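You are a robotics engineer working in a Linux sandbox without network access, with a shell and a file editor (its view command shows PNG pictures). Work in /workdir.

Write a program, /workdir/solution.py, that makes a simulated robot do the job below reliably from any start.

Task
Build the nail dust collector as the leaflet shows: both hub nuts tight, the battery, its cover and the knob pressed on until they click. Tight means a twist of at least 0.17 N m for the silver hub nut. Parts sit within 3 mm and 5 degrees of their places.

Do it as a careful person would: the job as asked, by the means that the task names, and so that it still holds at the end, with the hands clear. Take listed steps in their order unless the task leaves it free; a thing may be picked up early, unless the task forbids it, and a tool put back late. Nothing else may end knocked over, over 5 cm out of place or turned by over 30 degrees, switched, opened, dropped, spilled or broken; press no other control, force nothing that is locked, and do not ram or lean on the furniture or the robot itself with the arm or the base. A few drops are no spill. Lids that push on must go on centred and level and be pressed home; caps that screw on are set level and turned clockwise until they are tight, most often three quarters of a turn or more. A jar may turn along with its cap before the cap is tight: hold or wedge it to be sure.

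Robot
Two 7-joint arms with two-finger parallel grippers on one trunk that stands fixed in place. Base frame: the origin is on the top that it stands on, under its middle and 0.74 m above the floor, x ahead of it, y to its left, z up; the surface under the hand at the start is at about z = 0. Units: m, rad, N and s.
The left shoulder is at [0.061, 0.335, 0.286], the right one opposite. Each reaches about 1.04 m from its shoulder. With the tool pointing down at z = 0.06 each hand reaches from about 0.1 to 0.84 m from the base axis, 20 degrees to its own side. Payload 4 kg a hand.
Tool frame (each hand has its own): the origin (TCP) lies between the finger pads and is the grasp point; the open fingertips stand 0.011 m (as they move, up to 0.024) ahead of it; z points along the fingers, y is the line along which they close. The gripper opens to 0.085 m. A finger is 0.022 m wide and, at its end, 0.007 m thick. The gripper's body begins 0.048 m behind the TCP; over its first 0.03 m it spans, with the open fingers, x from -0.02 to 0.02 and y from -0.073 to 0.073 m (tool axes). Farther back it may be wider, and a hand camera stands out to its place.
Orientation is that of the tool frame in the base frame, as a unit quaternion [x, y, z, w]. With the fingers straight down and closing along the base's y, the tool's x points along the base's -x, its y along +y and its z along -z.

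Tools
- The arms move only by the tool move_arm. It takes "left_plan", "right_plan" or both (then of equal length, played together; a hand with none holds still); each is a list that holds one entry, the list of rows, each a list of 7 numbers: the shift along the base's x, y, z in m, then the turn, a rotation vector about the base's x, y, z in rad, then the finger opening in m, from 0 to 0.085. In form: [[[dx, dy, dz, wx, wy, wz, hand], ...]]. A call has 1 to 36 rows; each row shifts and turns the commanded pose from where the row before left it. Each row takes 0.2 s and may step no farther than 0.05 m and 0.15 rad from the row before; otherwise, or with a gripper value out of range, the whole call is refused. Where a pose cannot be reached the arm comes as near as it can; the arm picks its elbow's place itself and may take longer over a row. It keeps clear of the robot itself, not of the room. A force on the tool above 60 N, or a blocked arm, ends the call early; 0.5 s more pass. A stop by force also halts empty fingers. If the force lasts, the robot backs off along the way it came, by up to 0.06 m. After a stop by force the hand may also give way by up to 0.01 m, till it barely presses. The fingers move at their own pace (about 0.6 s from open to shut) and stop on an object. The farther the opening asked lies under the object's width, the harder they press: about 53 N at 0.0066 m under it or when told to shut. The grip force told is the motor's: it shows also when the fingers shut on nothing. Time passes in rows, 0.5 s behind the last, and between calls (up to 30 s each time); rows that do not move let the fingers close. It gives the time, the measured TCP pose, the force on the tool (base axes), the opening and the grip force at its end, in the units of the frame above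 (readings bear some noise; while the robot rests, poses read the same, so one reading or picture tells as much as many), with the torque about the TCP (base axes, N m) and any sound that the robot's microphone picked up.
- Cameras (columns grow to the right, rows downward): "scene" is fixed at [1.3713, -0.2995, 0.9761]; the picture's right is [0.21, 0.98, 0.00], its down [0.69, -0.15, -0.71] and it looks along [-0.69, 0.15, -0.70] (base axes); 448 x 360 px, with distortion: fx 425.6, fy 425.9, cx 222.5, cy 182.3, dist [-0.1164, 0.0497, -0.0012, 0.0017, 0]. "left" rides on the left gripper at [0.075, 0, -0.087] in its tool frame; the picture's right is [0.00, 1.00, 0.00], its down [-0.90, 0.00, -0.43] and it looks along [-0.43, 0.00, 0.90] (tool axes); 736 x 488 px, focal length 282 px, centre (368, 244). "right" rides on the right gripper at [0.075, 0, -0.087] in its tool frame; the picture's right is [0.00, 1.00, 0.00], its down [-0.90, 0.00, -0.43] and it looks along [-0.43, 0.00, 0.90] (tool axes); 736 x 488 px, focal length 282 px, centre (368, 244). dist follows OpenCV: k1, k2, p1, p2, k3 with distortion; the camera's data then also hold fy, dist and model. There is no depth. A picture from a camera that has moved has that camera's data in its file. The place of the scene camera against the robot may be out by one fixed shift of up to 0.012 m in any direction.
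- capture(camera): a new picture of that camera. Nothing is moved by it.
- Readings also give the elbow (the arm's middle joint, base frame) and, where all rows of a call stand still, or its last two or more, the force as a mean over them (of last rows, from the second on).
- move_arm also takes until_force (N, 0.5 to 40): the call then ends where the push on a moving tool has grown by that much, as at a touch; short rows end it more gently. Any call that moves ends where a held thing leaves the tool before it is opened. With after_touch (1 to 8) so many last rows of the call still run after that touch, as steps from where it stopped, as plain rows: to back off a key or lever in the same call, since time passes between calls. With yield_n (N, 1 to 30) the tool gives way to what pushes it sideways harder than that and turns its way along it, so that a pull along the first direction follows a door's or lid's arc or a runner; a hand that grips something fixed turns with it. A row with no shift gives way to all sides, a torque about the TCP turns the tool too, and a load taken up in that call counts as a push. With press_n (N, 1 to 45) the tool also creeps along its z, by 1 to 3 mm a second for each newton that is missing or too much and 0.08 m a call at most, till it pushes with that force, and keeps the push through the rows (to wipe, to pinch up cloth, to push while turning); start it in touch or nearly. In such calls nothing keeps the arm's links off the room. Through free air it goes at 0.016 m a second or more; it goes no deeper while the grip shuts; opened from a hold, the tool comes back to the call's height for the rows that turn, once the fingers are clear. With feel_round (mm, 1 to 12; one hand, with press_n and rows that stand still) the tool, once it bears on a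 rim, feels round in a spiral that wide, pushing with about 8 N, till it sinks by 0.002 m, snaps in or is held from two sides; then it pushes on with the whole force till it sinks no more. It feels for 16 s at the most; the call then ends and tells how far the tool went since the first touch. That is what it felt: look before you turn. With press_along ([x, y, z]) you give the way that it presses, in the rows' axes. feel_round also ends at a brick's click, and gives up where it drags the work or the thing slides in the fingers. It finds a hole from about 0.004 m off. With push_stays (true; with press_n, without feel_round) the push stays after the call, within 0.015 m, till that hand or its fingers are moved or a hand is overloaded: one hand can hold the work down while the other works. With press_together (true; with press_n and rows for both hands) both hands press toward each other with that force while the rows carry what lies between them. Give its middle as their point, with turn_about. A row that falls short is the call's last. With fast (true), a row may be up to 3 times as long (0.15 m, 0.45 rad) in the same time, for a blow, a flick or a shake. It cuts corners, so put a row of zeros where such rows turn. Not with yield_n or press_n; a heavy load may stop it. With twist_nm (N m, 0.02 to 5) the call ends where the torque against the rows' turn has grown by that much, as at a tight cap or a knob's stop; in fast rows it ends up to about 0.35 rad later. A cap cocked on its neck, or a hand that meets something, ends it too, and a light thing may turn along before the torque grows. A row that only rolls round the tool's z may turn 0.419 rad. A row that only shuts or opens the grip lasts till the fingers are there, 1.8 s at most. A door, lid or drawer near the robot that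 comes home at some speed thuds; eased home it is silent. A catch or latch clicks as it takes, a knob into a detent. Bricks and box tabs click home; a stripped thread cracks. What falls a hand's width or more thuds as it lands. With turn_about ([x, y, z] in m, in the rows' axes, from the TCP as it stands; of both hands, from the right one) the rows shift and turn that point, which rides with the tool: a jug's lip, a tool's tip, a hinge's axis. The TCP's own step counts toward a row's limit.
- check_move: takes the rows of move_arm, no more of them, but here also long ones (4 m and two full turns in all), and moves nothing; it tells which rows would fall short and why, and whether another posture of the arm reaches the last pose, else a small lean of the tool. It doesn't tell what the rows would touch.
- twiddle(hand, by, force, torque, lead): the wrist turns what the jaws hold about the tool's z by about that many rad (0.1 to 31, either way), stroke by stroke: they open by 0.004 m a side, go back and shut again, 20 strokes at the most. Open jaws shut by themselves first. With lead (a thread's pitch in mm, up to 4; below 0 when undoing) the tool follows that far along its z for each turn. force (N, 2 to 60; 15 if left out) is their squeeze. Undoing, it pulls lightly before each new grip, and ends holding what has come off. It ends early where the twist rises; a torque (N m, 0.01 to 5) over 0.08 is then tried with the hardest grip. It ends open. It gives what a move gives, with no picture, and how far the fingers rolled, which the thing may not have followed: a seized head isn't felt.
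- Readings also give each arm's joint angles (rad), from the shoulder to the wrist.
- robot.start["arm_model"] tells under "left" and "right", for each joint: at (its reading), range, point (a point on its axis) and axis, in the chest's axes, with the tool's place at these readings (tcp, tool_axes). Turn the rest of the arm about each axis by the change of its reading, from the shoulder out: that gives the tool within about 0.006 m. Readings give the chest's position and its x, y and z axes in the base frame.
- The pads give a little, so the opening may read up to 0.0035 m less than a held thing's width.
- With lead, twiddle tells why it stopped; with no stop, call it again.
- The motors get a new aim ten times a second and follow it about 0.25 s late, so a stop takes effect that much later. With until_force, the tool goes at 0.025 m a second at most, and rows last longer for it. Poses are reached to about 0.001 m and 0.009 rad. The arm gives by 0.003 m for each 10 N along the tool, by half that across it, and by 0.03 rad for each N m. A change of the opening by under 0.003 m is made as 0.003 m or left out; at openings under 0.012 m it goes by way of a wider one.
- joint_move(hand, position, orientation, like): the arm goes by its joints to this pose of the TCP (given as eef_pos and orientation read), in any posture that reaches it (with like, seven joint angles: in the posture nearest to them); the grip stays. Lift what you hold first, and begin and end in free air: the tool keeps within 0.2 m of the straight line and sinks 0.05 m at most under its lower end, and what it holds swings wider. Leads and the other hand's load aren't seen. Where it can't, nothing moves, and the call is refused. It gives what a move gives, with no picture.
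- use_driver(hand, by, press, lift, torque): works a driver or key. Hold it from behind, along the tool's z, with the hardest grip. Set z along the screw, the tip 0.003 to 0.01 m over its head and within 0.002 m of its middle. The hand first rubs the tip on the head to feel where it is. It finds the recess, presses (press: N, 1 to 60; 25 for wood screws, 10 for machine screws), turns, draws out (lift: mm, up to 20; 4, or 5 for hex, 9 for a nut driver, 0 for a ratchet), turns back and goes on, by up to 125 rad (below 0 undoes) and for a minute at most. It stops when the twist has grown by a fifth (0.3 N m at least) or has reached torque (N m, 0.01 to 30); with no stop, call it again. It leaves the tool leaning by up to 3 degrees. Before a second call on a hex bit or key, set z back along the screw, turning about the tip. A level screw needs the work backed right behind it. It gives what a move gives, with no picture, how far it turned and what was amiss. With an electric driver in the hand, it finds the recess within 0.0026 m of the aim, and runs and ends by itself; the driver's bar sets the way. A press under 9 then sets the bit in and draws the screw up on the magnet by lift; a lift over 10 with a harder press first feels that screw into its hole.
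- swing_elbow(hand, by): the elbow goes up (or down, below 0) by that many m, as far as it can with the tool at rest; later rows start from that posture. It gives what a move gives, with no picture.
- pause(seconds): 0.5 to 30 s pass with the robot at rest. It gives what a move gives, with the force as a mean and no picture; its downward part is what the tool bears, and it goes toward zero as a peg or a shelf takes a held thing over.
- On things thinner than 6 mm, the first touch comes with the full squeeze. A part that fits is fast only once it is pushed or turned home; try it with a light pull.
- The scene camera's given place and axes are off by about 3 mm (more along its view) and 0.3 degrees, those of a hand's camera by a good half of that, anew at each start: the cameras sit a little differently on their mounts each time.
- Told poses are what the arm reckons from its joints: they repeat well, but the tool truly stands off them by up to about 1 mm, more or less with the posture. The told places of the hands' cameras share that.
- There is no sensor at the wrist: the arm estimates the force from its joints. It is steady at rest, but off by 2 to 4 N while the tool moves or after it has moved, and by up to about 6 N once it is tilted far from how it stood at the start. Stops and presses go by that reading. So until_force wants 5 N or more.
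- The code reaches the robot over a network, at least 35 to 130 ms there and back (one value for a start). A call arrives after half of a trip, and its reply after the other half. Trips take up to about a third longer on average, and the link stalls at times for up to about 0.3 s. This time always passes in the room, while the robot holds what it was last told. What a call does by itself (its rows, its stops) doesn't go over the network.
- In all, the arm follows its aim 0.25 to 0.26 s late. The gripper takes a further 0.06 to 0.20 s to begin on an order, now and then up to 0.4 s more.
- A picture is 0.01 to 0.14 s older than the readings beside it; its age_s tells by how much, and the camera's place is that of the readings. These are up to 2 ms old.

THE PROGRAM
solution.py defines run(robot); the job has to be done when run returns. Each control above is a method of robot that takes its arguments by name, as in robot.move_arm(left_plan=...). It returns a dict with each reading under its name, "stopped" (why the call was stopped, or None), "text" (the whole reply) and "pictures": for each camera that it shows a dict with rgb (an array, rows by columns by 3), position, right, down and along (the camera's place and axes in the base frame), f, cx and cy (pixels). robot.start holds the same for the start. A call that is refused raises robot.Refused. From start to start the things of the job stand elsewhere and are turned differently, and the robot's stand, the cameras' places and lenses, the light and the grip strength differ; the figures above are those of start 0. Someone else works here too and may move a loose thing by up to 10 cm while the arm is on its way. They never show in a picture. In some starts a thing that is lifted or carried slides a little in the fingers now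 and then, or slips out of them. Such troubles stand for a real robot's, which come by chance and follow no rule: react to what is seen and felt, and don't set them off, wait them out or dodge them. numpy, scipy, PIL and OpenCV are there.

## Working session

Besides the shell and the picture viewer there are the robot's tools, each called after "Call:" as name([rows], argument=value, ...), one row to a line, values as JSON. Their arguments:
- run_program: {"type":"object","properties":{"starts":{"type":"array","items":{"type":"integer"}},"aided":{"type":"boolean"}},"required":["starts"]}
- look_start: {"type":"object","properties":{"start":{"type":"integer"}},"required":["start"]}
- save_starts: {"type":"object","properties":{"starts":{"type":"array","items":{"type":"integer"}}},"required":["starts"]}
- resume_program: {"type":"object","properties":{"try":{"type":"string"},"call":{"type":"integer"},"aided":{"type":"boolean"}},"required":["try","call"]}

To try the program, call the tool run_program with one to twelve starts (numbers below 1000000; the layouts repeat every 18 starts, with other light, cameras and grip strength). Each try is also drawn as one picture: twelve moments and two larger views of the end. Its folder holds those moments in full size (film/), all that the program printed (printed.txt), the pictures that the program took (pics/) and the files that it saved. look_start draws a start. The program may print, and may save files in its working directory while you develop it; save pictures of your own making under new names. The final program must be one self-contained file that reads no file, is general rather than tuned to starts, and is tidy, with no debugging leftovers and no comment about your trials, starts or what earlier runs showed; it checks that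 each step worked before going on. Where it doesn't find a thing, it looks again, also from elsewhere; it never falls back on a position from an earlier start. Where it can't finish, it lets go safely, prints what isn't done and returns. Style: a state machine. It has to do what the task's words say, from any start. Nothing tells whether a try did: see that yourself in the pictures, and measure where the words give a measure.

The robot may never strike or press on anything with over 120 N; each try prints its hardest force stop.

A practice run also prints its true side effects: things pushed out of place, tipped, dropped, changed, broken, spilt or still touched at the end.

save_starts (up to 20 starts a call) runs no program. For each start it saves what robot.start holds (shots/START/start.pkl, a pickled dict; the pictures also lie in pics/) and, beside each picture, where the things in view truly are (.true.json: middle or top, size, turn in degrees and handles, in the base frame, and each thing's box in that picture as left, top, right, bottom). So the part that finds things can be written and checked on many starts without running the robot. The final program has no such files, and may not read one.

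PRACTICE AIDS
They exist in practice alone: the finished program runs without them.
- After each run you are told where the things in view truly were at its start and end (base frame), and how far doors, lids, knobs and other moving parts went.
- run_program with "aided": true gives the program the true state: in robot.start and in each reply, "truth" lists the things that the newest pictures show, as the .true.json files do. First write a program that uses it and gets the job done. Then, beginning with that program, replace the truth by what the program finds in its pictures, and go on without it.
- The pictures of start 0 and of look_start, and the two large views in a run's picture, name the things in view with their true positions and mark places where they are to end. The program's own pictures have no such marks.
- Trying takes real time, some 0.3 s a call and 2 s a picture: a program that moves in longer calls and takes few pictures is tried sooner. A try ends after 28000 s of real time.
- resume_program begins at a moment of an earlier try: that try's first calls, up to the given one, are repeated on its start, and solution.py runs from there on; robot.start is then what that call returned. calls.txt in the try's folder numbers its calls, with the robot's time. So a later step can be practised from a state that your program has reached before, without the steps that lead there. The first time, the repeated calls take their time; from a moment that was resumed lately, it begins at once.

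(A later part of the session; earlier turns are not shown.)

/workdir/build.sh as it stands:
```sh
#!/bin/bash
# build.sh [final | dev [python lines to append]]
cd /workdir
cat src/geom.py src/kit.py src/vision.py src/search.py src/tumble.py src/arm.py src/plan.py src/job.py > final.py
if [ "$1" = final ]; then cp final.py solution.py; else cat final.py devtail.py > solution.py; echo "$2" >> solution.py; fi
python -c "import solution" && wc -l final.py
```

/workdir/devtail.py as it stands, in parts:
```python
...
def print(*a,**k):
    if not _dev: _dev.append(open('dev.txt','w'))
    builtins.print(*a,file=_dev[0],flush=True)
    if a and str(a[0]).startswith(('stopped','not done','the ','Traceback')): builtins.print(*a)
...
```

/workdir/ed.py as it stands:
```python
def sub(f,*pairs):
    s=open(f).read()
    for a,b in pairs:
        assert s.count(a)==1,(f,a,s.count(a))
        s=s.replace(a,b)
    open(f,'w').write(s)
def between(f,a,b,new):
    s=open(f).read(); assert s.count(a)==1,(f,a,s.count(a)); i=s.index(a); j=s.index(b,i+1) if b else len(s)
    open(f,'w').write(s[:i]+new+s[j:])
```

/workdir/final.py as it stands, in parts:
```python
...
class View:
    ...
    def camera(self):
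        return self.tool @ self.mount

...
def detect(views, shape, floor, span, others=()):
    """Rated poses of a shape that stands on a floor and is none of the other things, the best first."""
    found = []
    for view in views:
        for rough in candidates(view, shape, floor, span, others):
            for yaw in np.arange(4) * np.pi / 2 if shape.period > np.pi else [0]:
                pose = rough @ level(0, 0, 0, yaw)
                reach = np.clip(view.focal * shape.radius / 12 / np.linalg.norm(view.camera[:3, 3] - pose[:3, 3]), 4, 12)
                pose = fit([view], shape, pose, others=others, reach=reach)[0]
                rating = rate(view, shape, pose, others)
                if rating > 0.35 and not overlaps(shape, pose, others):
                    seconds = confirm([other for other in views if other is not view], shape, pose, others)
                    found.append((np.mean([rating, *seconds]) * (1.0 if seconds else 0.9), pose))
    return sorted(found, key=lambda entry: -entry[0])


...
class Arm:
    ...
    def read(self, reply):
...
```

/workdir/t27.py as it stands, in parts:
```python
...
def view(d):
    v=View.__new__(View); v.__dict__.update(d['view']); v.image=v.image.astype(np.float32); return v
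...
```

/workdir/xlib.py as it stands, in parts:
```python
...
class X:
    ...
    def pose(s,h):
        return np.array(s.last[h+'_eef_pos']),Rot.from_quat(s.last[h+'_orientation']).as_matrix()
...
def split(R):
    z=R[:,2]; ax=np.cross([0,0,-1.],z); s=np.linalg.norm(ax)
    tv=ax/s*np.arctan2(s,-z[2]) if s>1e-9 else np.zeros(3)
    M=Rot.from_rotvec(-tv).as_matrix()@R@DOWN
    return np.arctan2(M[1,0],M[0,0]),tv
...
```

```bash
cd /workdir; cp final.py /tmp/before.py; python - <<'E'
import re
s=open('src/geom.py').read()
if not s.startswith('"""'):
    open('src/geom.py','w').write('''"""Build the nail dust collector in the order of its leaflet.

Parts are found by fitting models of their outlines to the pictures of the hand cameras. The state machine,
Job, takes each one through approach, pick, carry, align, insert and inspect, and then screws or presses it
home where the leaflet says so. A part that has been moved or has slipped is looked for and taken up again.
"""

'''+s)
for f in 'kit vision search tumble arm plan job'.split():
    s=open(f'src/{f}.py').read(); open(f'src/{f}.py','w').write('\n\n'+s.strip('\n')+'\n')
s=open('src/geom.py').read(); open('src/geom.py','w').write(s.rstrip('\n')+'\n')
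E
./build.sh final; python - <<'E'
import ast,re
src=open('/workdir/solution.py').read(); t=ast.parse(src); b=ast.parse(open('/tmp/before.py').read())
print('same code:',ast.dump(ast.Module(t.body[1:],[]))==ast.dump(ast.Module(b.body,[])))
names={n.name for n in ast.walk(t) if isinstance(n,(ast.FunctionDef,ast.ClassDef))}|{x.id for n in t.body if isinstance(n,ast.Assign) for g in n.targets for x in ast.walk(g) if isinstance(x,ast.Name)}|{n.attr for n in ast.walk(t) if isinstance(n,ast.Attribute) and isinstance(n.ctx,ast.Store)}
print('unused:',[n for n in names if len(re.findall(rf'\b{n}\b',src))<2])
print('long:',[(i+1,len(l)) for i,l in enumerate(src.split('\n')) if len(l)>120])
print('blank runs:',len(re.findall(r'\n{4,}',src)))
E
grep -nE "open\(|pickle|truth|import |print\(|#" solution.py | grep -v "# ---"
```

```text
1612 final.py
same code: True
unused: []
long: [(641, 121)]
blank runs: 0
8:import copy
9:from collections import Counter
10:from functools import lru_cache
12:import cv2
13:import numpy as np
14:from scipy.spatial.transform import Rotation
323:# Lines of sight in the tool's frame: one clear of the fingers, and one between them that shows things aslant.
326:# How well a model has to match a picture, from 0 to 1.
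508:# Bounds on log(red / green), log(blue / green) and brightness.
1441:        print(f"the {self.step.shape.name} slipped out")
1586:        print(f"step {self.done + 1}: {step.shape.name} fitted")
1595:        print("the dust collector is built")
1598:        print(f"stopped: {trouble}")
1599:        print("not done:", ", ".join(step.shape.name for step in STEPS[self.done:]))
1607:            print(f"the hand couldn't be drawn back: {refusal}")
```

```bash
cd /workdir; python - <<'E'
from ed import *
sub('src/search.py',('''                reach = np.clip(view.focal * shape.radius / 12 / np.linalg.norm(view.camera[:3, 3] - pose[:3, 3]), 4, 12)
''','''                distance = np.linalg.norm(view.camera[:3, 3] - pose[:3, 3])
                reach = np.clip(view.focal * shape.radius / 12 / distance, 4, 12)
'''))
E
./build.sh final; cmp final.py solution.py && md5sum solution.py; awk 'length>120' solution.py | wc -l; rm -rf src_old9; cp -r src src_old9
```

```text
1613 final.py
d2b51d76ae91ecc506fc489e8b330a14  solution.py
0
```

Call:
run_program(starts=[76,77,78,79,80,81,82,83,84,85,86,87])

```text
start 76: the program ran to its end; ended at 1521 s after 735 calls; force stops 0; side effects: none; picture: runs/035_start76/film.png
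truly, at the start (base frame, m): dust collector base middle [0.487, -0.107, 0.029], turned 135.0 degrees; fan motor middle [0.481, 0.149, 0.037], turned 141.0 degrees; fan impeller middle [0.421, 0.067, 0.018], turned 135.0 degrees; pleated dust filter middle [0.336, -0.018, 0.021], turned 135.0 degrees; fan motor middle [0.389, 0.245, 0.037], turned 163.0 degrees; fan impeller middle [0.33, 0.176, 0.018], turned 130.0 degrees; pleated dust filter middle [0.259, 0.059, 0.021], turned 135.0 degrees; fan shroud middle [0.61, -0.301, 0.046], turned 135.0 degrees; steel grille middle [0.761, -0.147, 0.018], turned 135.0 degrees; wrist rest middle [0.687, -0.221, 0.048], turned 135.0 degrees; silver hub nut middle [0.633, -0.06, 0.014], turned 135.0 degrees; silver hub nut middle [0.59, -0.018, 0.014], turned 135.0 degrees; orange battery pack middle [0.661, -0.01, 0.02], turned 135.0 degrees; battery cover middle [0.58, 0.071, 0.015], turned 135.0 degrees; speed knob middle [0.536, 0.034, 0.016], turned 135.0 degrees; dust collector leaflet middle [0.282, -0.253, 0.133], turned 128.0 degrees
truly, at the end (base frame, m): dust collector base middle [0.487, -0.107, 0.029], turned 135.0 degrees; fan motor middle [0.515, -0.142, 0.049], turned 135.0 degrees; fan impeller middle [0.515, -0.142, 0.056], turned 130.0 degrees; pleated dust filter middle [0.515, -0.142, 0.095], turned 135.0 degrees; fan motor middle [0.452, -0.079, 0.049], turned 137.0 degrees; fan impeller middle [0.452, -0.079, 0.056], turned 129.0 degrees; pleated dust filter middle [0.453, -0.079, 0.095], turned 135.0 degrees; fan shroud middle [0.484, -0.11, 0.072], turned 135.0 degrees; steel grille middle [0.484, -0.11, 0.113], turned 135.0 degrees; wrist rest middle [0.433, -0.161, 0.074], turned 135.0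 degrees; silver hub nut middle [0.452, -0.079, 0.072], turned 121.0 degrees; silver hub nut middle [0.515, -0.142, 0.072], turned 121.0 degrees; orange battery pack middle [0.566, -0.084, 0.032], turned 135.0 degrees; battery cover middle [0.566, -0.084, 0.041], turned 135.0 degrees; speed knob middle [0.495, -0.014, 0.042], turned 136.0 degrees; dust collector leaflet middle [0.271, -0.218, 0.133], turned 127.0 degrees
the motor slipped out
step 1: motor fitted
step 2: motor fitted
step 3: impeller fitted
step 4: impeller fitted
step 5: hub nut fitted
step 6: hub nut fitted
step 7: battery fitted
step 8: knob fitted
the battery cover slipped out
the battery cover slipped out
step 9: battery cover fitted
step 10: shroud fitted
step 11: filter fitted
step 12: filter fitted
step 13: grille fitted
the wrist rest slipped out
the wrist rest slipped out
step 14: wrist rest fitted
the dust collector is built

start 77: the program ran to its end; ended at 1089 s after 490 calls; force stops 0; side effects: none; picture: runs/035_start77/film.png
truly, at the start (base frame, m): dust collector base middle [0.487, -0.116, 0.029], turned 134.0 degrees; fan motor middle [0.486, 0.14, 0.037], turned 140.0 degrees; fan impeller middle [0.424, 0.06, 0.018], turned 134.0 degrees; pleated dust filter middle [0.338, -0.024, 0.021], turned 134.0 degrees; fan motor middle [0.43, 0.197, 0.037], turned 125.0 degrees; fan impeller middle [0.323, 0.16, 0.018], turned 36.0 degrees; pleated dust filter middle [0.263, 0.054, 0.021], turned 134.0 degrees; fan shroud middle [0.607, -0.312, 0.046], turned 134.0 degrees; steel grille middle [0.761, -0.16, 0.018], turned 134.0 degrees; wrist rest middle [0.686, -0.233, 0.048], turned 134.0 degrees; silver hub nut middle [0.635, -0.071, 0.014],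 turned 134.0 degrees; silver hub nut middle [0.593, -0.028, 0.014], turned 134.0 degrees; orange battery pack middle [0.664, -0.022, 0.02], turned 134.0 degrees; battery cover middle [0.584, 0.061, 0.015], turned 134.0 degrees; speed knob middle [0.539, 0.025, 0.016], turned 134.0 degrees; dust collector leaflet middle [0.373, -0.345, 0.133], turned 138.0 degrees
truly, at the end (base frame, m): dust collector base middle [0.488, -0.116, 0.029], turned 134.0 degrees; fan motor middle [0.515, -0.151, 0.049], turned 136.0 degrees; fan impeller middle [0.515, -0.151, 0.056], turned 134.0 degrees; pleated dust filter middle [0.516, -0.15, 0.095], turned 134.0 degrees; fan motor middle [0.453, -0.087, 0.049], turned 136.0 degrees; fan impeller middle [0.453, -0.087, 0.056], turned 37.0 degrees; pleated dust filter middle [0.454, -0.087, 0.095], turned 134.0 degrees; fan shroud middle [0.484, -0.119, 0.072], turned 134.0 degrees; steel grille middle [0.484, -0.119, 0.113], turned 134.0 degrees; wrist rest middle [0.433, -0.169, 0.074], turned 134.0 degrees; silver hub nut middle [0.453, -0.087, 0.072], turned 121.0 degrees; silver hub nut middle [0.515, -0.151, 0.072], turned 122.0 degrees; orange battery pack middle [0.567, -0.095, 0.032], turned 134.0 degrees; battery cover middle [0.567, -0.095, 0.041], turned 134.0 degrees; speed knob middle [0.498, -0.023, 0.042], turned 135.0 degrees; dust collector leaflet middle [0.373, -0.345, 0.133], turned 138.0 degrees
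step 1: motor fitted
step 2: motor fitted
step 3: impeller fitted
step 4: impeller fitted
step 5: hub nut fitted
step 6: hub nut fitted
step 7: battery fitted
step 8: knob fitted
step 9: battery cover fitted
step 10: shroud fitted
step 11: filter fitted
step 12: filter fitted
step 13: grille fitted
step 14: wrist rest fitted
the dust collector is built

start 78: the program ran to its end; ended at 1183 s after 531 calls; force stops 0; side effects: none; picture: runs/035_start78/film.png
truly, at the start (base frame, m): dust collector base middle [0.567, 0.112, 0.029], turned -180.0 degrees; fan motor middle [0.381, 0.289, 0.037], turned -174.0 degrees; fan impeller middle [0.397, 0.189, 0.018], turned -180.0 degrees; pleated dust filter middle [0.397, 0.069, 0.021], turned -180.0 degrees; fan motor middle [0.228, 0.291, 0.033], turned -63.0 degrees; fan impeller middle [0.263, 0.171, 0.018], turned 106.0 degrees; pleated dust filter middle [0.289, 0.069, 0.021], turned -180.0 degrees; fan shroud middle [0.791, 0.063, 0.046], turned -180.0 degrees; steel grille middle [0.788, 0.279, 0.018], turned -180.0 degrees; wrist rest middle [0.789, 0.174, 0.048], turned -180.0 degrees; silver hub nut middle [0.637, 0.25, 0.014], turned -180.0 degrees; silver hub nut middle [0.593, 0.255, 0.014], turned -15.0 degrees; orange battery pack middle [0.621, 0.305, 0.02], turned -180.0 degrees; battery cover middle [0.506, 0.304, 0.015], turned -180.0 degrees; speed knob middle [0.483, 0.241, 0.016], turned 134.0 degrees; dust collector leaflet middle [0.629, -0.156, 0.133], turned -169.0 degrees
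truly, at the end (base frame, m): dust collector base middle [0.567, 0.112, 0.029], turned -180.0 degrees; pleated dust filter middle [0.613, 0.107, 0.095], turned -180.0 degrees; pleated dust filter middle [0.523, 0.106, 0.095], turned 180.0 degrees; fan shroud middle [0.568, 0.107, 0.072], turned -180.0 degrees; steel grille middle [0.568, 0.108, 0.113], turned -180.0 degrees; wrist rest middle [0.567, 0.036, 0.074], turned 180.0 degrees; battery cover middle [0.607, 0.184, 0.041], turned -179.0 degrees; speed knob middle [0.507, 0.184, 0.042], turned 134.0 degrees; dust collector board middle [0.567, 0.174, 0.004], turned -180.0 degrees; dust collector leaflet middle [0.629, -0.156, 0.133], turned -169.0 degrees
step 1: motor fitted
step 2: motor fitted
step 3: impeller fitted
step 4: impeller fitted
step 5: hub nut fitted
step 6: hub nut fitted
step 7: battery fitted
step 8: knob fitted
step 9: battery cover fitted
step 10: shroud fitted
step 11: filter fitted
step 12: filter fitted
step 13: grille fitted
step 14: wrist rest fitted
the dust collector is built

start 79: the program ran to its end; ended at 1243 s after 585 calls; force stops 1, the hardest at 60 N; side effects: none; picture: runs/035_start79/film.png
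truly, at the start (base frame, m): dust collector base middle [0.487, -0.115, 0.029], turned 136.0 degrees; fan motor middle [0.477, 0.141, 0.037], turned 142.0 degrees; fan impeller middle [0.418, 0.059, 0.018], turned 136.0 degrees; pleated dust filter middle [0.335, -0.028, 0.021], turned 136.0 degrees; fan motor middle [0.421, 0.178, 0.037], turned 39.0 degrees; fan impeller middle [0.288, 0.163, 0.016], turned -42.0 degrees; pleated dust filter middle [0.257, 0.047, 0.021], turned 136.0 degrees; fan shroud middle [0.614, -0.306, 0.046], turned 136.0 degrees; steel grille middle [0.762, -0.149, 0.018], turned 136.0 degrees; wrist rest middle [0.689, -0.225, 0.048], turned 136.0 degrees; silver hub nut middle [0.632, -0.065, 0.014], turned 136.0 degrees; silver hub nut middle [0.589, -0.023, 0.014], turned 136.0 degrees; orange battery pack middle [0.66, -0.015, 0.02], turned 136.0 degrees; battery cover middle [0.577, 0.065, 0.015], turned 136.0 degrees; speed knob middle [0.552, 0.01, 0.016], turned -18.0 degrees; dust collector leaflet middle [0.276, -0.29, 0.133], turned 137.0 degrees
truly, at the end (base frame, m): dust collector base middle [0.487, -0.114, 0.029], turned 136.0 degrees; fan motor middle [0.516, -0.149, 0.049], turned 137.0 degrees; fan impeller middle [0.516, -0.148, 0.056], turned 135.0 degrees; pleated dust filter middle [0.516, -0.148, 0.095], turned 136.0 degrees; fan motor middle [0.452, -0.087, 0.049], turned 47.0 degrees; fan impeller middle [0.451, -0.087, 0.056], turned -43.0 degrees; pleated dust filter middle [0.452, -0.086, 0.095], turned 136.0 degrees; fan shroud middle [0.484, -0.118, 0.072], turned 136.0 degrees; steel grille middle [0.484, -0.117, 0.113], turned 136.0 degrees; wrist rest middle [0.435, -0.169, 0.074], turned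 136.0 degrees; silver hub nut middle [0.452, -0.087, 0.072], turned 122.0 degrees; silver hub nut middle [0.516, -0.149, 0.072], turned 121.0 degrees; orange battery pack middle [0.566, -0.09, 0.032], turned 136.0 degrees; battery cover middle [0.566, -0.09, 0.041], turned 136.0 degrees; speed knob middle [0.494, -0.021, 0.042], turned -18.0 degrees; dust collector leaflet middle [0.276, -0.29, 0.133], turned 137.0 degrees
step 1: motor fitted
step 2: motor fitted
step 3: impeller fitted
step 4: impeller fitted
step 5: hub nut fitted
step 6: hub nut fitted
step 7: battery fitted
step 8: knob fitted
step 9: battery cover fitted
step 10: shroud fitted
step 11: filter fitted
step 12: filter fitted
step 13: grille fitted
step 14: wrist rest fitted
the dust collector is built

start 80: the program ran to its end; ended at 1118 s after 504 calls; force stops 0; side effects: none; picture: runs/035_start80/film.png
truly, at the start (base frame, m): dust collector base middle [0.501, -0.109, 0.029], turned 135.0 degrees; fan motor middle [0.497, 0.147, 0.037], turned 141.0 degrees; fan impeller middle [0.436, 0.066, 0.018], turned 135.0 degrees; pleated dust filter middle [0.351, -0.018, 0.021], turned 135.0 degrees; fan motor middle [0.413, 0.211, 0.037], turned 145.0 degrees; fan impeller middle [0.363, 0.141, 0.018], turned 155.0 degrees; pleated dust filter middle [0.275, 0.059, 0.021], turned 135.0 degrees; fan shroud middle [0.623, -0.303, 0.046], turned 135.0 degrees; steel grille middle [0.775, -0.15, 0.018], turned 135.0 degrees; wrist rest middle [0.7, -0.224, 0.048], turned 135.0 degrees; silver hub nut middle [0.648, -0.062, 0.014], turned 135.0 degrees; silver hub nut middle [0.591, -0.006, 0.014], turned 78.0 degrees; orange battery pack middle [0.676, -0.013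, 0.02], turned 135.0 degrees; battery cover middle [0.596, 0.069, 0.015], turned 135.0 degrees; speed knob middle [0.552, 0.033, 0.016], turned 135.0 degrees; dust collector leaflet middle [0.234, -0.229, 0.133], turned 133.0 degrees
truly, at the end (base frame, m): dust collector base middle [0.501, -0.108, 0.029], turned 135.0 degrees; fan motor middle [0.529, -0.143, 0.049], turned 136.0 degrees; fan impeller middle [0.529, -0.143, 0.056], turned 137.0 degrees; pleated dust filter middle [0.53, -0.143, 0.095], turned 135.0 degrees; fan motor middle [0.467, -0.08, 0.049], turned 136.0 degrees; fan impeller middle [0.466, -0.08, 0.056], turned 155.0 degrees; pleated dust filter middle [0.468, -0.08, 0.095], turned 135.0 degrees; fan shroud middle [0.498, -0.112, 0.072], turned 135.0 degrees; steel grille middle [0.499, -0.111, 0.113], turned 135.0 degrees; wrist rest middle [0.448, -0.161, 0.074], turned 135.0 degrees; silver hub nut middle [0.529, -0.143, 0.072], turned 65.0 degrees; orange battery pack middle [0.581, -0.086, 0.032], turned 135.0 degrees; battery cover middle [0.581, -0.086, 0.041], turned 135.0 degrees; speed knob middle [0.511, -0.015, 0.042], turned 133.0 degrees; dust collector leaflet middle [0.234, -0.229, 0.133], turned 133.0 degrees; dust collector board middle [0.545, -0.065, 0.004], turned 135.0 degrees
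step 1: motor fitted
step 2: motor fitted
step 3: impeller fitted
step 4: impeller fitted
step 5: hub nut fitted
step 6: hub nut fitted
step 7: battery fitted
step 8: knob fitted
step 9: battery cover fitted
step 10: shroud fitted
step 11: filter fitted
step 12: filter fitted
step 13: grille fitted
step 14: wrist rest fitted
the dust collector is built

start 81: the program ran to its end; ended at 1235 s after 576 calls; force stops 0; side effects: none; picture: runs/035_start81/film.png
truly, at the start (base frame, m): dust collector base middle [0.383, -0.075, 0.029], turned 136.0 degrees; fan motor middle [0.373, 0.181, 0.037], turned 142.0 degrees; fan impeller middle [0.315, 0.098, 0.018], turned 136.0 degrees; pleated dust filter middle [0.231, 0.012, 0.021], turned 136.0 degrees; fan motor middle [0.316, 0.236, 0.037], turned 127.0 degrees; fan impeller middle [0.193, 0.199, 0.018], turned -77.0 degrees; pleated dust filter middle [0.153, 0.087, 0.021], turned 136.0 degrees; fan shroud middle [0.51, -0.267, 0.046], turned 136.0 degrees; steel grille middle [0.658, -0.11, 0.018], turned 136.0 degrees; wrist rest middle [0.586, -0.185, 0.048], turned 136.0 degrees; silver hub nut middle [0.529, -0.025, 0.014], turned 136.0 degrees; silver hub nut middle [0.486, 0.017, 0.014], turned 136.0 degrees; orange battery pack middle [0.556, 0.025, 0.02], turned 136.0 degrees; battery cover middle [0.474, 0.105, 0.015], turned 136.0 degrees; speed knob middle [0.43, 0.067, 0.016], turned 136.0 degrees; dust collector leaflet middle [0.3, -0.325, 0.133], turned 137.0 degrees
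truly, at the end (base frame, m): dust collector base middle [0.384, -0.075, 0.029], turned 136.0 degrees; fan motor middle [0.412, -0.109, 0.049], turned 136.0 degrees; fan impeller middle [0.412, -0.109, 0.056], turned 135.0 degrees; pleated dust filter middle [0.413, -0.109, 0.095], turned 136.0 degrees; fan motor middle [0.348, -0.048, 0.049], turned 137.0 degrees; pleated dust filter middle [0.349, -0.048, 0.095], turned 136.0 degrees; fan shroud middle [0.381, -0.078, 0.072], turned 136.0 degrees; steel grille middle [0.381, -0.079, 0.113], turned 136.0 degrees; wrist rest middle [0.331, -0.13, 0.074], turned 136.0 degrees; silver hub nut middle [0.348, -0.048, 0.072], turned 117.0 degrees; silver hub nut middle [0.412, -0.109, 0.072], turned 120.0 degrees; orange battery pack middle [0.462, -0.051, 0.032], turned 136.0 degrees; battery cover middle [0.462, -0.051, 0.041], turned 136.0 degrees; speed knob middle [0.39, 0.019, 0.042], turned 136.0 degrees; dust collector leaflet middle [0.3, -0.325, 0.133], turned 137.0 degrees; dust collector board middle [0.427, -0.03, 0.004], turned 136.0 degrees
step 1: motor fitted
step 2: motor fitted
step 3: impeller fitted
step 4: impeller fitted
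step 5: hub nut fitted
step 6: hub nut fitted
step 7: battery fitted
step 8: knob fitted
step 9: battery cover fitted
step 10: shroud fitted
step 11: filter fitted
step 12: filter fitted
step 13: grille fitted
step 14: wrist rest fitted
the dust collector is built

start 82: the program ran to its end; ended at 1081 s after 486 calls; force stops 0; side effects: none; picture: runs/035_start82/film.png
truly, at the start (base frame, m): dust collector base middle [0.485, -0.121, 0.029], turned 136.0 degrees; fan motor middle [0.477, 0.135, 0.037], turned 142.0 degrees; fan impeller middle [0.418, 0.053, 0.018], turned 136.0 degrees; pleated dust filter middle [0.334, -0.033, 0.021], turned 136.0 degrees; fan motor middle [0.42, 0.191, 0.037], turned 127.0 degrees; fan impeller middle [0.339, 0.168, 0.018], turned -44.0 degrees; pleated dust filter middle [0.257, 0.043, 0.021], turned 136.0 degrees; fan shroud middle [0.61, -0.314, 0.046], turned 136.0 degrees; steel grille middle [0.76, -0.158, 0.018], turned 136.0 degrees; wrist rest middle [0.687, -0.233, 0.048], turned 136.0 degrees; silver hub nut middle [0.651, -0.098, 0.014], turned 15.0 degrees; silver hub nut middle [0.566, -0.009, 0.014], turned -5.0 degrees; orange battery pack middle [0.659, -0.023, 0.02], turned 136.0 degrees; battery cover middle [0.577, 0.058, 0.015], turned 136.0 degrees; speed knob middle [0.502, 0.04, 0.016], turned 105.0 degrees; dust collector leaflet middle [0.293, -0.303, 0.133], turned 127.0 degrees
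truly, at the end (base frame, m): dust collector base middle [0.486, -0.121, 0.029], turned 136.0 degrees; fan motor middle [0.514, -0.156, 0.049], turned 136.0 degrees; fan impeller middle [0.514, -0.156, 0.056], turned 135.0 degrees; pleated dust filter middle [0.514, -0.156, 0.095], turned 135.0 degrees; fan motor middle [0.45, -0.093, 0.049], turned 136.0 degrees; fan impeller middle [0.45, -0.093, 0.056], turned -46.0 degrees; pleated dust filter middle [0.451, -0.094, 0.095], turned 136.0 degrees; fan shroud middle [0.482, -0.125, 0.072], turned 136.0 degrees; steel grille middle [0.482, -0.125, 0.113], turned 135.0 degrees; wrist rest middle [0.433, -0.176, 0.074], turned 135.0 degrees; silver hub nut middle [0.514, -0.156, 0.072], turned -23.0 degrees; orange battery pack middle [0.565, -0.098, 0.032], turned 136.0 degrees; battery cover middle [0.565, -0.098, 0.041], turned 135.0 degrees; speed knob middle [0.493, -0.028, 0.042], turned 106.0 degrees; dust collector leaflet middle [0.293, -0.303, 0.133], turned 127.0 degrees; dust collector board middle [0.529, -0.077, 0.004], turned 136.0 degrees
step 1: motor fitted
step 2: motor fitted
step 3: impeller fitted
step 4: impeller fitted
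step 5: hub nut fitted
step 6: hub nut fitted
step 7: battery fitted
step 8: knob fitted
step 9: battery cover fitted
step 10: shroud fitted
step 11: filter fitted
step 12: filter fitted
step 13: grille fitted
step 14: wrist rest fitted
the dust collector is built

start 83: the program ran to its end; ended at 1101 s after 496 calls; force stops 0; side effects: none; picture: runs/035_start83/film.png
truly, at the start (base frame, m): dust collector base middle [0.486, -0.107, 0.029], turned 135.0 degrees; fan motor middle [0.481, 0.148, 0.037], turned 141.0 degrees; fan impeller middle [0.421, 0.067, 0.018], turned 135.0 degrees; pleated dust filter middle [0.336, -0.018, 0.021], turned 135.0 degrees; fan motor middle [0.434, 0.201, 0.037], turned 81.0 degrees; fan impeller middle [0.346, 0.168, 0.018], turned -158.0 degrees; pleated dust filter middle [0.26, 0.059, 0.021], turned 135.0 degrees; fan shroud middle [0.61, -0.301, 0.046], turned 135.0 degrees; steel grille middle [0.761, -0.147, 0.018], turned 135.0 degrees; wrist rest middle [0.687, -0.221, 0.048], turned 135.0 degrees; silver hub nut middle [0.633, -0.06, 0.014], turned 135.0 degrees; silver hub nut middle [0.59, -0.018, 0.014], turned 135.0 degrees; orange battery pack middle [0.661, -0.011, 0.02], turned 135.0 degrees; battery cover middle [0.58, 0.071, 0.015], turned 135.0 degrees; speed knob middle [0.536, 0.034, 0.016], turned 135.0 degrees; dust collector leaflet middle [0.3, -0.254, 0.133], turned 134.0 degrees
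truly, at the end (base frame, m): dust collector base middle [0.487, -0.107, 0.029], turned 135.0 degrees; fan motor middle [0.452, -0.079, 0.049], turned 137.0 degrees; fan impeller middle [0.515, -0.142, 0.056], turned 133.0 degrees; pleated dust filter middle [0.515, -0.143, 0.095], turned 135.0 degrees; fan motor middle [0.515, -0.142, 0.049], turned 45.0 degrees; fan impeller middle [0.452, -0.079, 0.056], turned -157.0 degrees; pleated dust filter middle [0.452, -0.08, 0.095], turned 135.0 degrees; fan shroud middle [0.484, -0.111, 0.072], turned 135.0 degrees; steel grille middle [0.484, -0.111, 0.113], turned 135.0 degrees; wrist rest middle [0.433, -0.161, 0.074], turned 135.0 degrees; silver hub nut middle [0.452, -0.079, 0.072], turned 122.0 degrees; silver hub nut middle [0.515, -0.142, 0.072], turned 119.0 degrees; orange battery pack middle [0.566, -0.085, 0.032], turned 135.0 degrees; battery cover middle [0.566, -0.085, 0.041], turned 135.0 degrees; speed knob middle [0.495, -0.014, 0.042], turned 136.0 degrees; dust collector leaflet middle [0.3, -0.254, 0.133], turned 134.0 degrees
step 1: motor fitted
step 2: motor fitted
step 3: impeller fitted
step 4: impeller fitted
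step 5: hub nut fitted
step 6: hub nut fitted
step 7: battery fitted
step 8: knob fitted
step 9: battery cover fitted
step 10: shroud fitted
step 11: filter fitted
step 12: filter fitted
step 13: grille fitted
step 14: wrist rest fitted
the dust collector is built

start 84: the program ran to its end; ended at 1126 s after 491 calls; force stops 0; side effects: none; picture: runs/035_start84/film.png
truly, at the start (base frame, m): dust collector base middle [0.498, -0.12, 0.029], turned 135.0 degrees; fan motor middle [0.493, 0.136, 0.037], turned 141.0 degrees; fan impeller middle [0.433, 0.055, 0.018], turned 135.0 degrees; pleated dust filter middle [0.348, -0.03, 0.021], turned 135.0 degrees; fan motor middle [0.436, 0.193, 0.037], turned 126.0 degrees; fan impeller middle [0.327, 0.154, 0.018], turned 19.0 degrees; pleated dust filter middle [0.271, 0.047, 0.021], turned 135.0 degrees; fan shroud middle [0.621, -0.314, 0.046], turned 135.0 degrees; steel grille middle [0.772, -0.16, 0.018], turned 135.0 degrees; wrist rest middle [0.698, -0.234, 0.048], turned 135.0 degrees; silver hub nut middle [0.645, -0.072, 0.014], turned 135.0 degrees; silver hub nut middle [0.602, -0.03, 0.014], turned 135.0 degrees; orange battery pack middle [0.673, -0.023, 0.02], turned 135.0 degrees; battery cover middle [0.592, 0.058, 0.015], turned 135.0 degrees; speed knob middle [0.548, 0.022, 0.016], turned 135.0 degrees; dust collector leaflet middle [0.28, -0.25, 0.133], turned 142.0 degrees
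truly, at the end (base frame, m): dust collector base middle [0.498, -0.119, 0.029], turned 135.0 degrees; fan motor middle [0.526, -0.155, 0.049], turned 136.0 degrees; fan impeller middle [0.526, -0.155, 0.056], turned 136.0 degrees; pleated dust filter middle [0.526, -0.154, 0.095], turned 135.0 degrees; fan motor middle [0.464, -0.091, 0.049], turned 135.0 degrees; fan impeller middle [0.463, -0.091, 0.056], turned 15.0 degrees; pleated dust filter middle [0.464, -0.091, 0.095], turned 135.0 degrees; fan shroud middle [0.495, -0.123, 0.072], turned 135.0 degrees; steel grille middle [0.495, -0.123, 0.113], turned 135.0 degrees; wrist rest middle [0.444, -0.173, 0.074], turned 135.0 degrees; silver hub nut middle [0.526, -0.155, 0.072], turned 120.0 degrees; orange battery pack middle [0.578, -0.097, 0.032], turned 135.0 degrees; battery cover middle [0.578, -0.097, 0.041], turned 135.0 degrees; speed knob middle [0.507, -0.026, 0.042], turned 136.0 degrees; dust collector leaflet middle [0.28, -0.25, 0.133], turned 142.0 degrees; dust collector board middle [0.542, -0.076, 0.004], turned 135.0 degrees
step 1: motor fitted
step 2: motor fitted
step 3: impeller fitted
step 4: impeller fitted
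step 5: hub nut fitted
step 6: hub nut fitted
step 7: battery fitted
step 8: knob fitted
step 9: battery cover fitted
step 10: shroud fitted
step 11: filter fitted
step 12: filter fitted
step 13: grille fitted
step 14: wrist rest fitted
the dust collector is built

start 85: the program ran to its end; ended at 1135 s after 484 calls; force stops 0; side effects: none; picture: runs/035_start85/film.png
truly, at the start (base frame, m): dust collector base middle [0.575, 0.118, 0.029], turned -178.0 degrees; fan motor middle [0.383, 0.287, 0.037], turned -172.0 degrees; fan impeller middle [0.402, 0.188, 0.018], turned -178.0 degrees; pleated dust filter middle [0.407, 0.068, 0.021], turned -178.0 degrees; fan motor middle [0.278, 0.274, 0.037], turned -46.0 degrees; fan impeller middle [0.25, 0.195, 0.018], turned 178.0 degrees; pleated dust filter middle [0.299, 0.064, 0.021], turned -178.0 degrees; fan shroud middle [0.801, 0.076, 0.046], turned -178.0 degrees; steel grille middle [0.791, 0.292, 0.018], turned -178.0 degrees; wrist rest middle [0.795, 0.187, 0.048], turned -178.0 degrees; silver hub nut middle [0.64, 0.257, 0.014], turned -178.0 degrees; silver hub nut middle [0.58, 0.255, 0.014], turned -178.0 degrees; orange battery pack middle [0.623, 0.312, 0.02], turned -178.0 degrees; battery cover middle [0.508, 0.307, 0.015], turned -178.0 degrees; speed knob middle [0.505, 0.25, 0.016], turned -178.0 degrees; dust collector leaflet middle [0.555, -0.168, 0.133], turned -171.0 degrees
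truly, at the end (base frame, m): dust collector base middle [0.576, 0.117, 0.029], turned -178.0 degrees; pleated dust filter middle [0.621, 0.113, 0.095], turned -177.0 degrees; pleated dust filter middle [0.532, 0.11, 0.095], turned -178.0 degrees; fan shroud middle [0.576, 0.112, 0.072], turned -178.0 degrees; steel grille middle [0.577, 0.112, 0.113], turned -178.0 degrees; wrist rest middle [0.578, 0.041, 0.074], turned -178.0 degrees; battery cover middle [0.613, 0.191, 0.041], turned -178.0 degrees; speed knob middle [0.513, 0.187, 0.042], turned -177.0 degrees; dust collector leaflet middle [0.555, -0.168, 0.133], turned -171.0 degrees; dust collector board middle [0.573, 0.179, 0.004], turned -178.0 degrees
step 1: motor fitted
step 2: motor fitted
step 3: impeller fitted
step 4: impeller fitted
step 5: hub nut fitted
step 6: hub nut fitted
step 7: battery fitted
step 8: knob fitted
step 9: battery cover fitted
step 10: shroud fitted
step 11: filter fitted
step 12: filter fitted
step 13: grille fitted
step 14: wrist rest fitted
the dust collector is built

start 86: the program ran to its end; ended at 1142 s after 480 calls; force stops 0; side effects: none; picture: runs/035_start86/film.png
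truly, at the start (base frame, m): dust collector base middle [0.515, -0.117, 0.029], turned 1.0 degrees; fan motor middle [0.702, -0.291, 0.037], turned 7.0 degrees; fan impeller middle [0.686, -0.192, 0.018], turned 1.0 degrees; pleated dust filter middle [0.684, -0.072, 0.021], turned 1.0 degrees; fan motor middle [0.818, -0.294, 0.037], turned 126.0 degrees; fan impeller middle [0.802, -0.166, 0.018], turned 87.0 degrees; pleated dust filter middle [0.792, -0.07, 0.021], turned 1.0 degrees; fan shroud middle [0.29, -0.069, 0.046], turned 1.0 degrees; steel grille middle [0.295, -0.285, 0.018], turned 1.0 degrees; wrist rest middle [0.294, -0.18, 0.048], turned 1.0 degrees; silver hub nut middle [0.446, -0.255, 0.014], turned 1.0 degrees; silver hub nut middle [0.506, -0.254, 0.014], turned 1.0 degrees; orange battery pack middle [0.462, -0.309, 0.02], turned 1.0 degrees; battery cover middle [0.577, -0.308, 0.015], turned 1.0 degrees; speed knob middle [0.581, -0.251, 0.016], turned 1.0 degrees; dust collector leaflet middle [0.52, 0.165, 0.133], turned -8.0 degrees
truly, at the end (base frame, m): dust collector base middle [0.515, -0.117, 0.029], turned 1.0 degrees; fan motor middle [0.471, -0.112, 0.049], turned 1.0 degrees; fan impeller middle [0.47, -0.113, 0.056], turned 2.0 degrees; pleated dust filter middle [0.471, -0.112, 0.095], turned 1.0 degrees; fan motor middle [0.559, -0.111, 0.049], turned 91.0 degrees; fan impeller middle [0.559, -0.111, 0.056], turned 90.0 degrees; pleated dust filter middle [0.56, -0.111, 0.095], turned 1.0 degrees; fan shroud middle [0.515, -0.111, 0.072], turned 1.0 degrees; steel grille middle [0.516, -0.112, 0.113], turned 1.0 degrees; wrist rest middle [0.514, -0.041, 0.074], turned 1.0 degrees; silver hub nut middle [0.559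, -0.111, 0.072], turned -18.0 degrees; silver hub nut middle [0.471, -0.112, 0.072], turned -15.0 degrees; orange battery pack middle [0.476, -0.189, 0.032], turned 1.0 degrees; battery cover middle [0.476, -0.189, 0.041], turned 0.0 degrees; speed knob middle [0.576, -0.188, 0.042], turned 0.0 degrees; dust collector leaflet middle [0.52, 0.165, 0.133], turned -8.0 degrees
step 1: motor fitted
step 2: motor fitted
step 3: impeller fitted
step 4: impeller fitted
step 5: hub nut fitted
step 6: hub nut fitted
step 7: battery fitted
step 8: knob fitted
step 9: battery cover fitted
step 10: shroud fitted
step 11: filter fitted
step 12: filter fitted
step 13: grille fitted
step 14: wrist rest fitted
the dust collector is built

start 87: the program ran to its end; ended at 1162 s after 533 calls; force stops 0; side effects: none; picture: runs/035_start87/film.png
truly, at the start (base frame, m): dust collector base middle [0.503, -0.114, 0.029], turned 136.0 degrees; fan motor middle [0.495, 0.142, 0.037], turned 142.0 degrees; fan impeller middle [0.435, 0.06, 0.018], turned 136.0 degrees; pleated dust filter middle [0.351, -0.026, 0.021], turned 136.0 degrees; fan motor middle [0.397, 0.238, 0.037], turned 1.0 degrees; fan impeller middle [0.36, 0.134, 0.018], turned 156.0 degrees; pleated dust filter middle [0.274, 0.05, 0.021], turned 136.0 degrees; fan shroud middle [0.628, -0.306, 0.046], turned 136.0 degrees; steel grille middle [0.778, -0.151, 0.018], turned 136.0 degrees; wrist rest middle [0.704, -0.226, 0.048], turned 136.0 degrees; silver hub nut middle [0.649, -0.065, 0.014], turned 136.0 degrees; silver hub nut middle [0.579, -0.011, 0.014], turned 148.0 degrees; orange battery pack middle [0.676, -0.015, 0.02], turned 136.0 degrees; battery cover middle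 [0.594, 0.065, 0.015], turned 136.0 degrees; speed knob middle [0.525, 0.05, 0.016], turned -26.0 degrees; dust collector leaflet middle [0.289, -0.288, 0.133], turned 125.0 degrees
truly, at the end (base frame, m): dust collector base middle [0.503, -0.114, 0.029], turned 136.0 degrees; fan motor middle [0.532, -0.148, 0.049], turned 136.0 degrees; fan impeller middle [0.531, -0.148, 0.056], turned 134.0 degrees; pleated dust filter middle [0.533, -0.148, 0.095], turned 135.0 degrees; fan motor middle [0.468, -0.086, 0.049], turned 47.0 degrees; fan impeller middle [0.468, -0.086, 0.056], turned 155.0 degrees; pleated dust filter middle [0.468, -0.086, 0.095], turned 136.0 degrees; fan shroud middle [0.5, -0.117, 0.072], turned 136.0 degrees; steel grille middle [0.5, -0.118, 0.113], turned 136.0 degrees; wrist rest middle [0.45, -0.168, 0.074], turned 136.0 degrees; silver hub nut middle [0.468, -0.086, 0.072], turned 121.0 degrees; silver hub nut middle [0.532, -0.148, 0.072], turned 133.0 degrees; orange battery pack middle [0.582, -0.09, 0.032], turned 136.0 degrees; battery cover middle [0.582, -0.09, 0.041], turned 136.0 degrees; speed knob middle [0.511, -0.02, 0.042], turned -26.0 degrees; dust collector leaflet middle [0.289, -0.288, 0.133], turned 125.0 degrees
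step 1: motor fitted
step 2: motor fitted
step 3: impeller fitted
step 4: impeller fitted
step 5: hub nut fitted
step 6: hub nut fitted
step 7: battery fitted
step 8: knob fitted
step 9: battery cover fitted
step 10: shroud fitted
step 11: filter fitted
step 12: filter fitted
step 13: grille fitted
step 14: wrist rest fitted
the dust collector is built
```

```bash
cd /workdir; md5sum solution.py; ls runs/035_start76 runs/035_start76/film; ls runs/035_start76/pics | wc -l; ls runs/035_start76/pics | tail -40 | tr '\n' ' '; head -3 runs/035_start76/calls.txt; grep -vE "^[0-9]+ [0-9.]+ s [a-z_]+$" runs/035_start76/calls.txt | cut -c1-200 | head -20; echo; grep -vE "^[0-9]+ [0-9.]+ s [a-z_]+$" runs/035_start79/calls.txt | cut -c1-200 | head
```

```text
d2b51d76ae91ecc506fc489e8b330a14  solution.py
runs/035_start76:
calls.txt
film
film.png
pics
printed.txt
solution.py

runs/035_start76/film:
00_0s.png
01_44s.png
02_106s.png
03_153s.png
04_228s.png
05_317s.png
06_393s.png
07_580s.png
08_943s.png
09_1161s.png
10_1359s.png
11_1521s.png
266
685_right.json 685_right.png 690_right.json 690_right.png 694_right.json 694_right.png 703_right.json 703_right.png 707_right.json 707_right.png 712_right.json 712_right.png 715_right.json 715_right.png 724_right.json 724_right.png 728_right.json 728_right.png 733_right.json 733_right.png 740_right.json 740_right.png 743_right.json 743_right.png 746_right.json 746_right.png 749_right.json 749_right.png 752_right.json 752_right.png 756_right.json 756_right.png 762_right.json 762_right.png 765_right.json 765_right.png 769_right.json 769_right.png 774_right.json 774_right.png 1 1.9 s move_arm
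2 3.3 s move_arm
3 4.1 s move_arm
```

View /workdir/runs/035_start76/film.png

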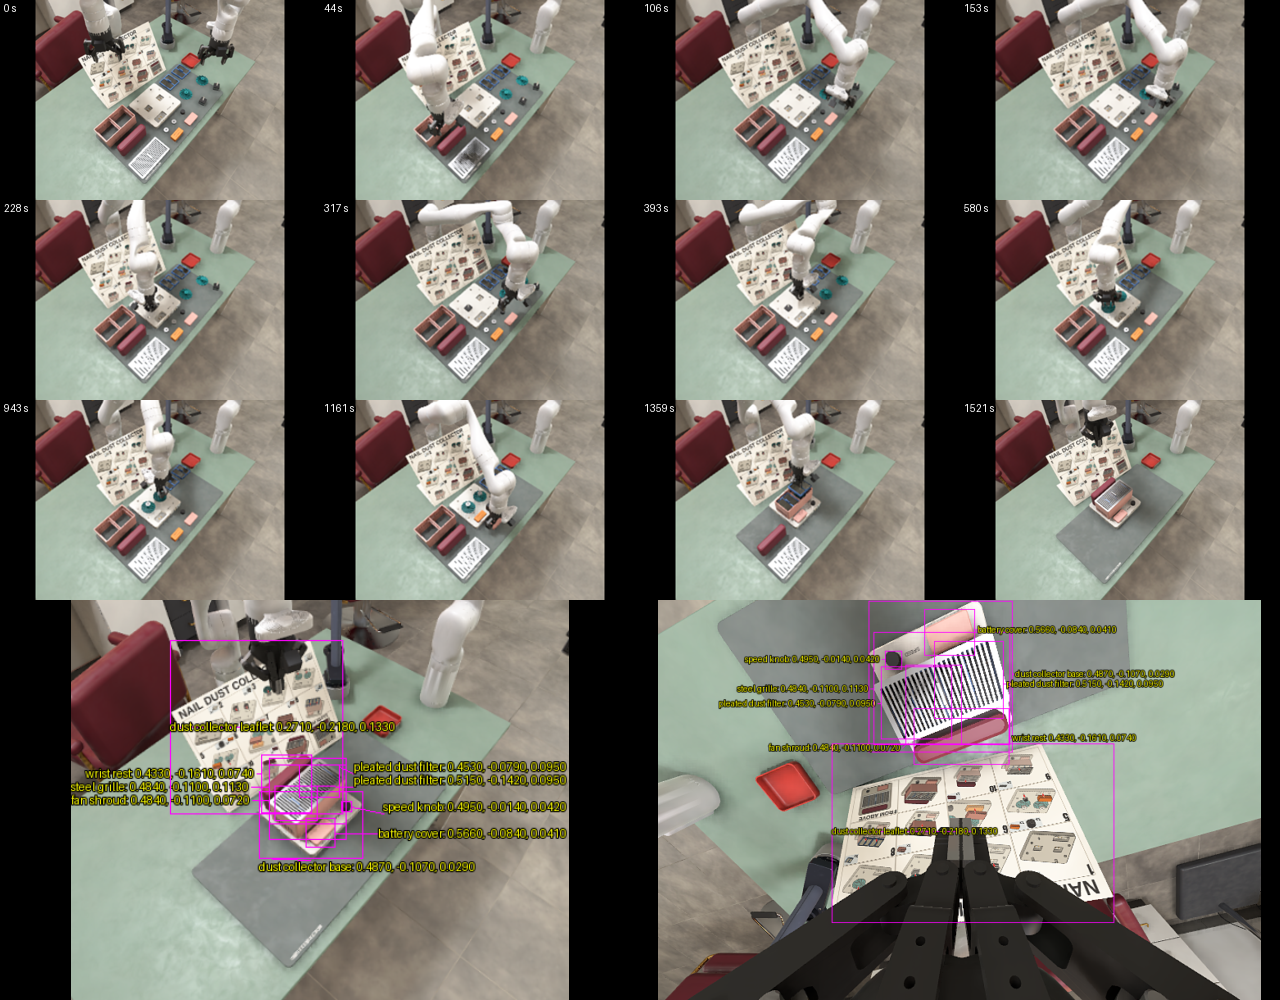

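```bash
cd /workdir; python - <<'E'
import cv2,glob,numpy as np,json
F=sorted(glob.glob('runs/035_start76/film/*.png')); I=[cv2.imread(f) for f in F]; print(I[0].shape)
s=I[0].shape[1]/448
x0,y0,x1,y1=[int(v*s) for v in (100,125,165,190)]
T=I[2][y0:y1,x0:x1]
for f,im in zip(F,I):
    r=cv2.matchTemplate(im,T,cv2.TM_CCOEFF_NORMED); _,m,_,p=cv2.minMaxLoc(r); print(f[-14:],round(m,2),p[0]-x0,p[1]-y0)
cv2.imwrite('v/a.png',np.vstack([np.hstack([cv2.resize(I[k][0:int(260*s),int(50*s):int(350*s)],(450,390)) for k in row]) for row in ((0,1,2),(3,4,5))]))
print(open(sorted(glob.glob('runs/035_start76/pics/*.json'))[8]).read()[:500])
E
```

```text
(400, 640, 3)
film/00_0s.png 0.98 0 0
ilm/01_44s.png 0.76 0 0
lm/02_106s.png 1.0 0 0
lm/03_153s.png 1.0 0 0
lm/04_228s.png 1.0 0 0
lm/05_317s.png 0.81 0 0
lm/06_393s.png 0.82 0 0
lm/07_580s.png 0.82 0 0
lm/08_943s.png 0.82 0 0
m/09_1161s.png 0.81 0 0
m/10_1359s.png 0.79 13 -4
m/11_1521s.png 0.78 13 -4
{"position": [0.7233, -0.1662, 0.2924], "right": [0.8251, -0.5649, 0.0028], "down": [-0.5108, -0.7439, 0.431], "along": [-0.2414, -0.357, -0.9024], "f": 281.8, "cx": 368.0, "cy": 244.0, "age_s": 0.015}
```

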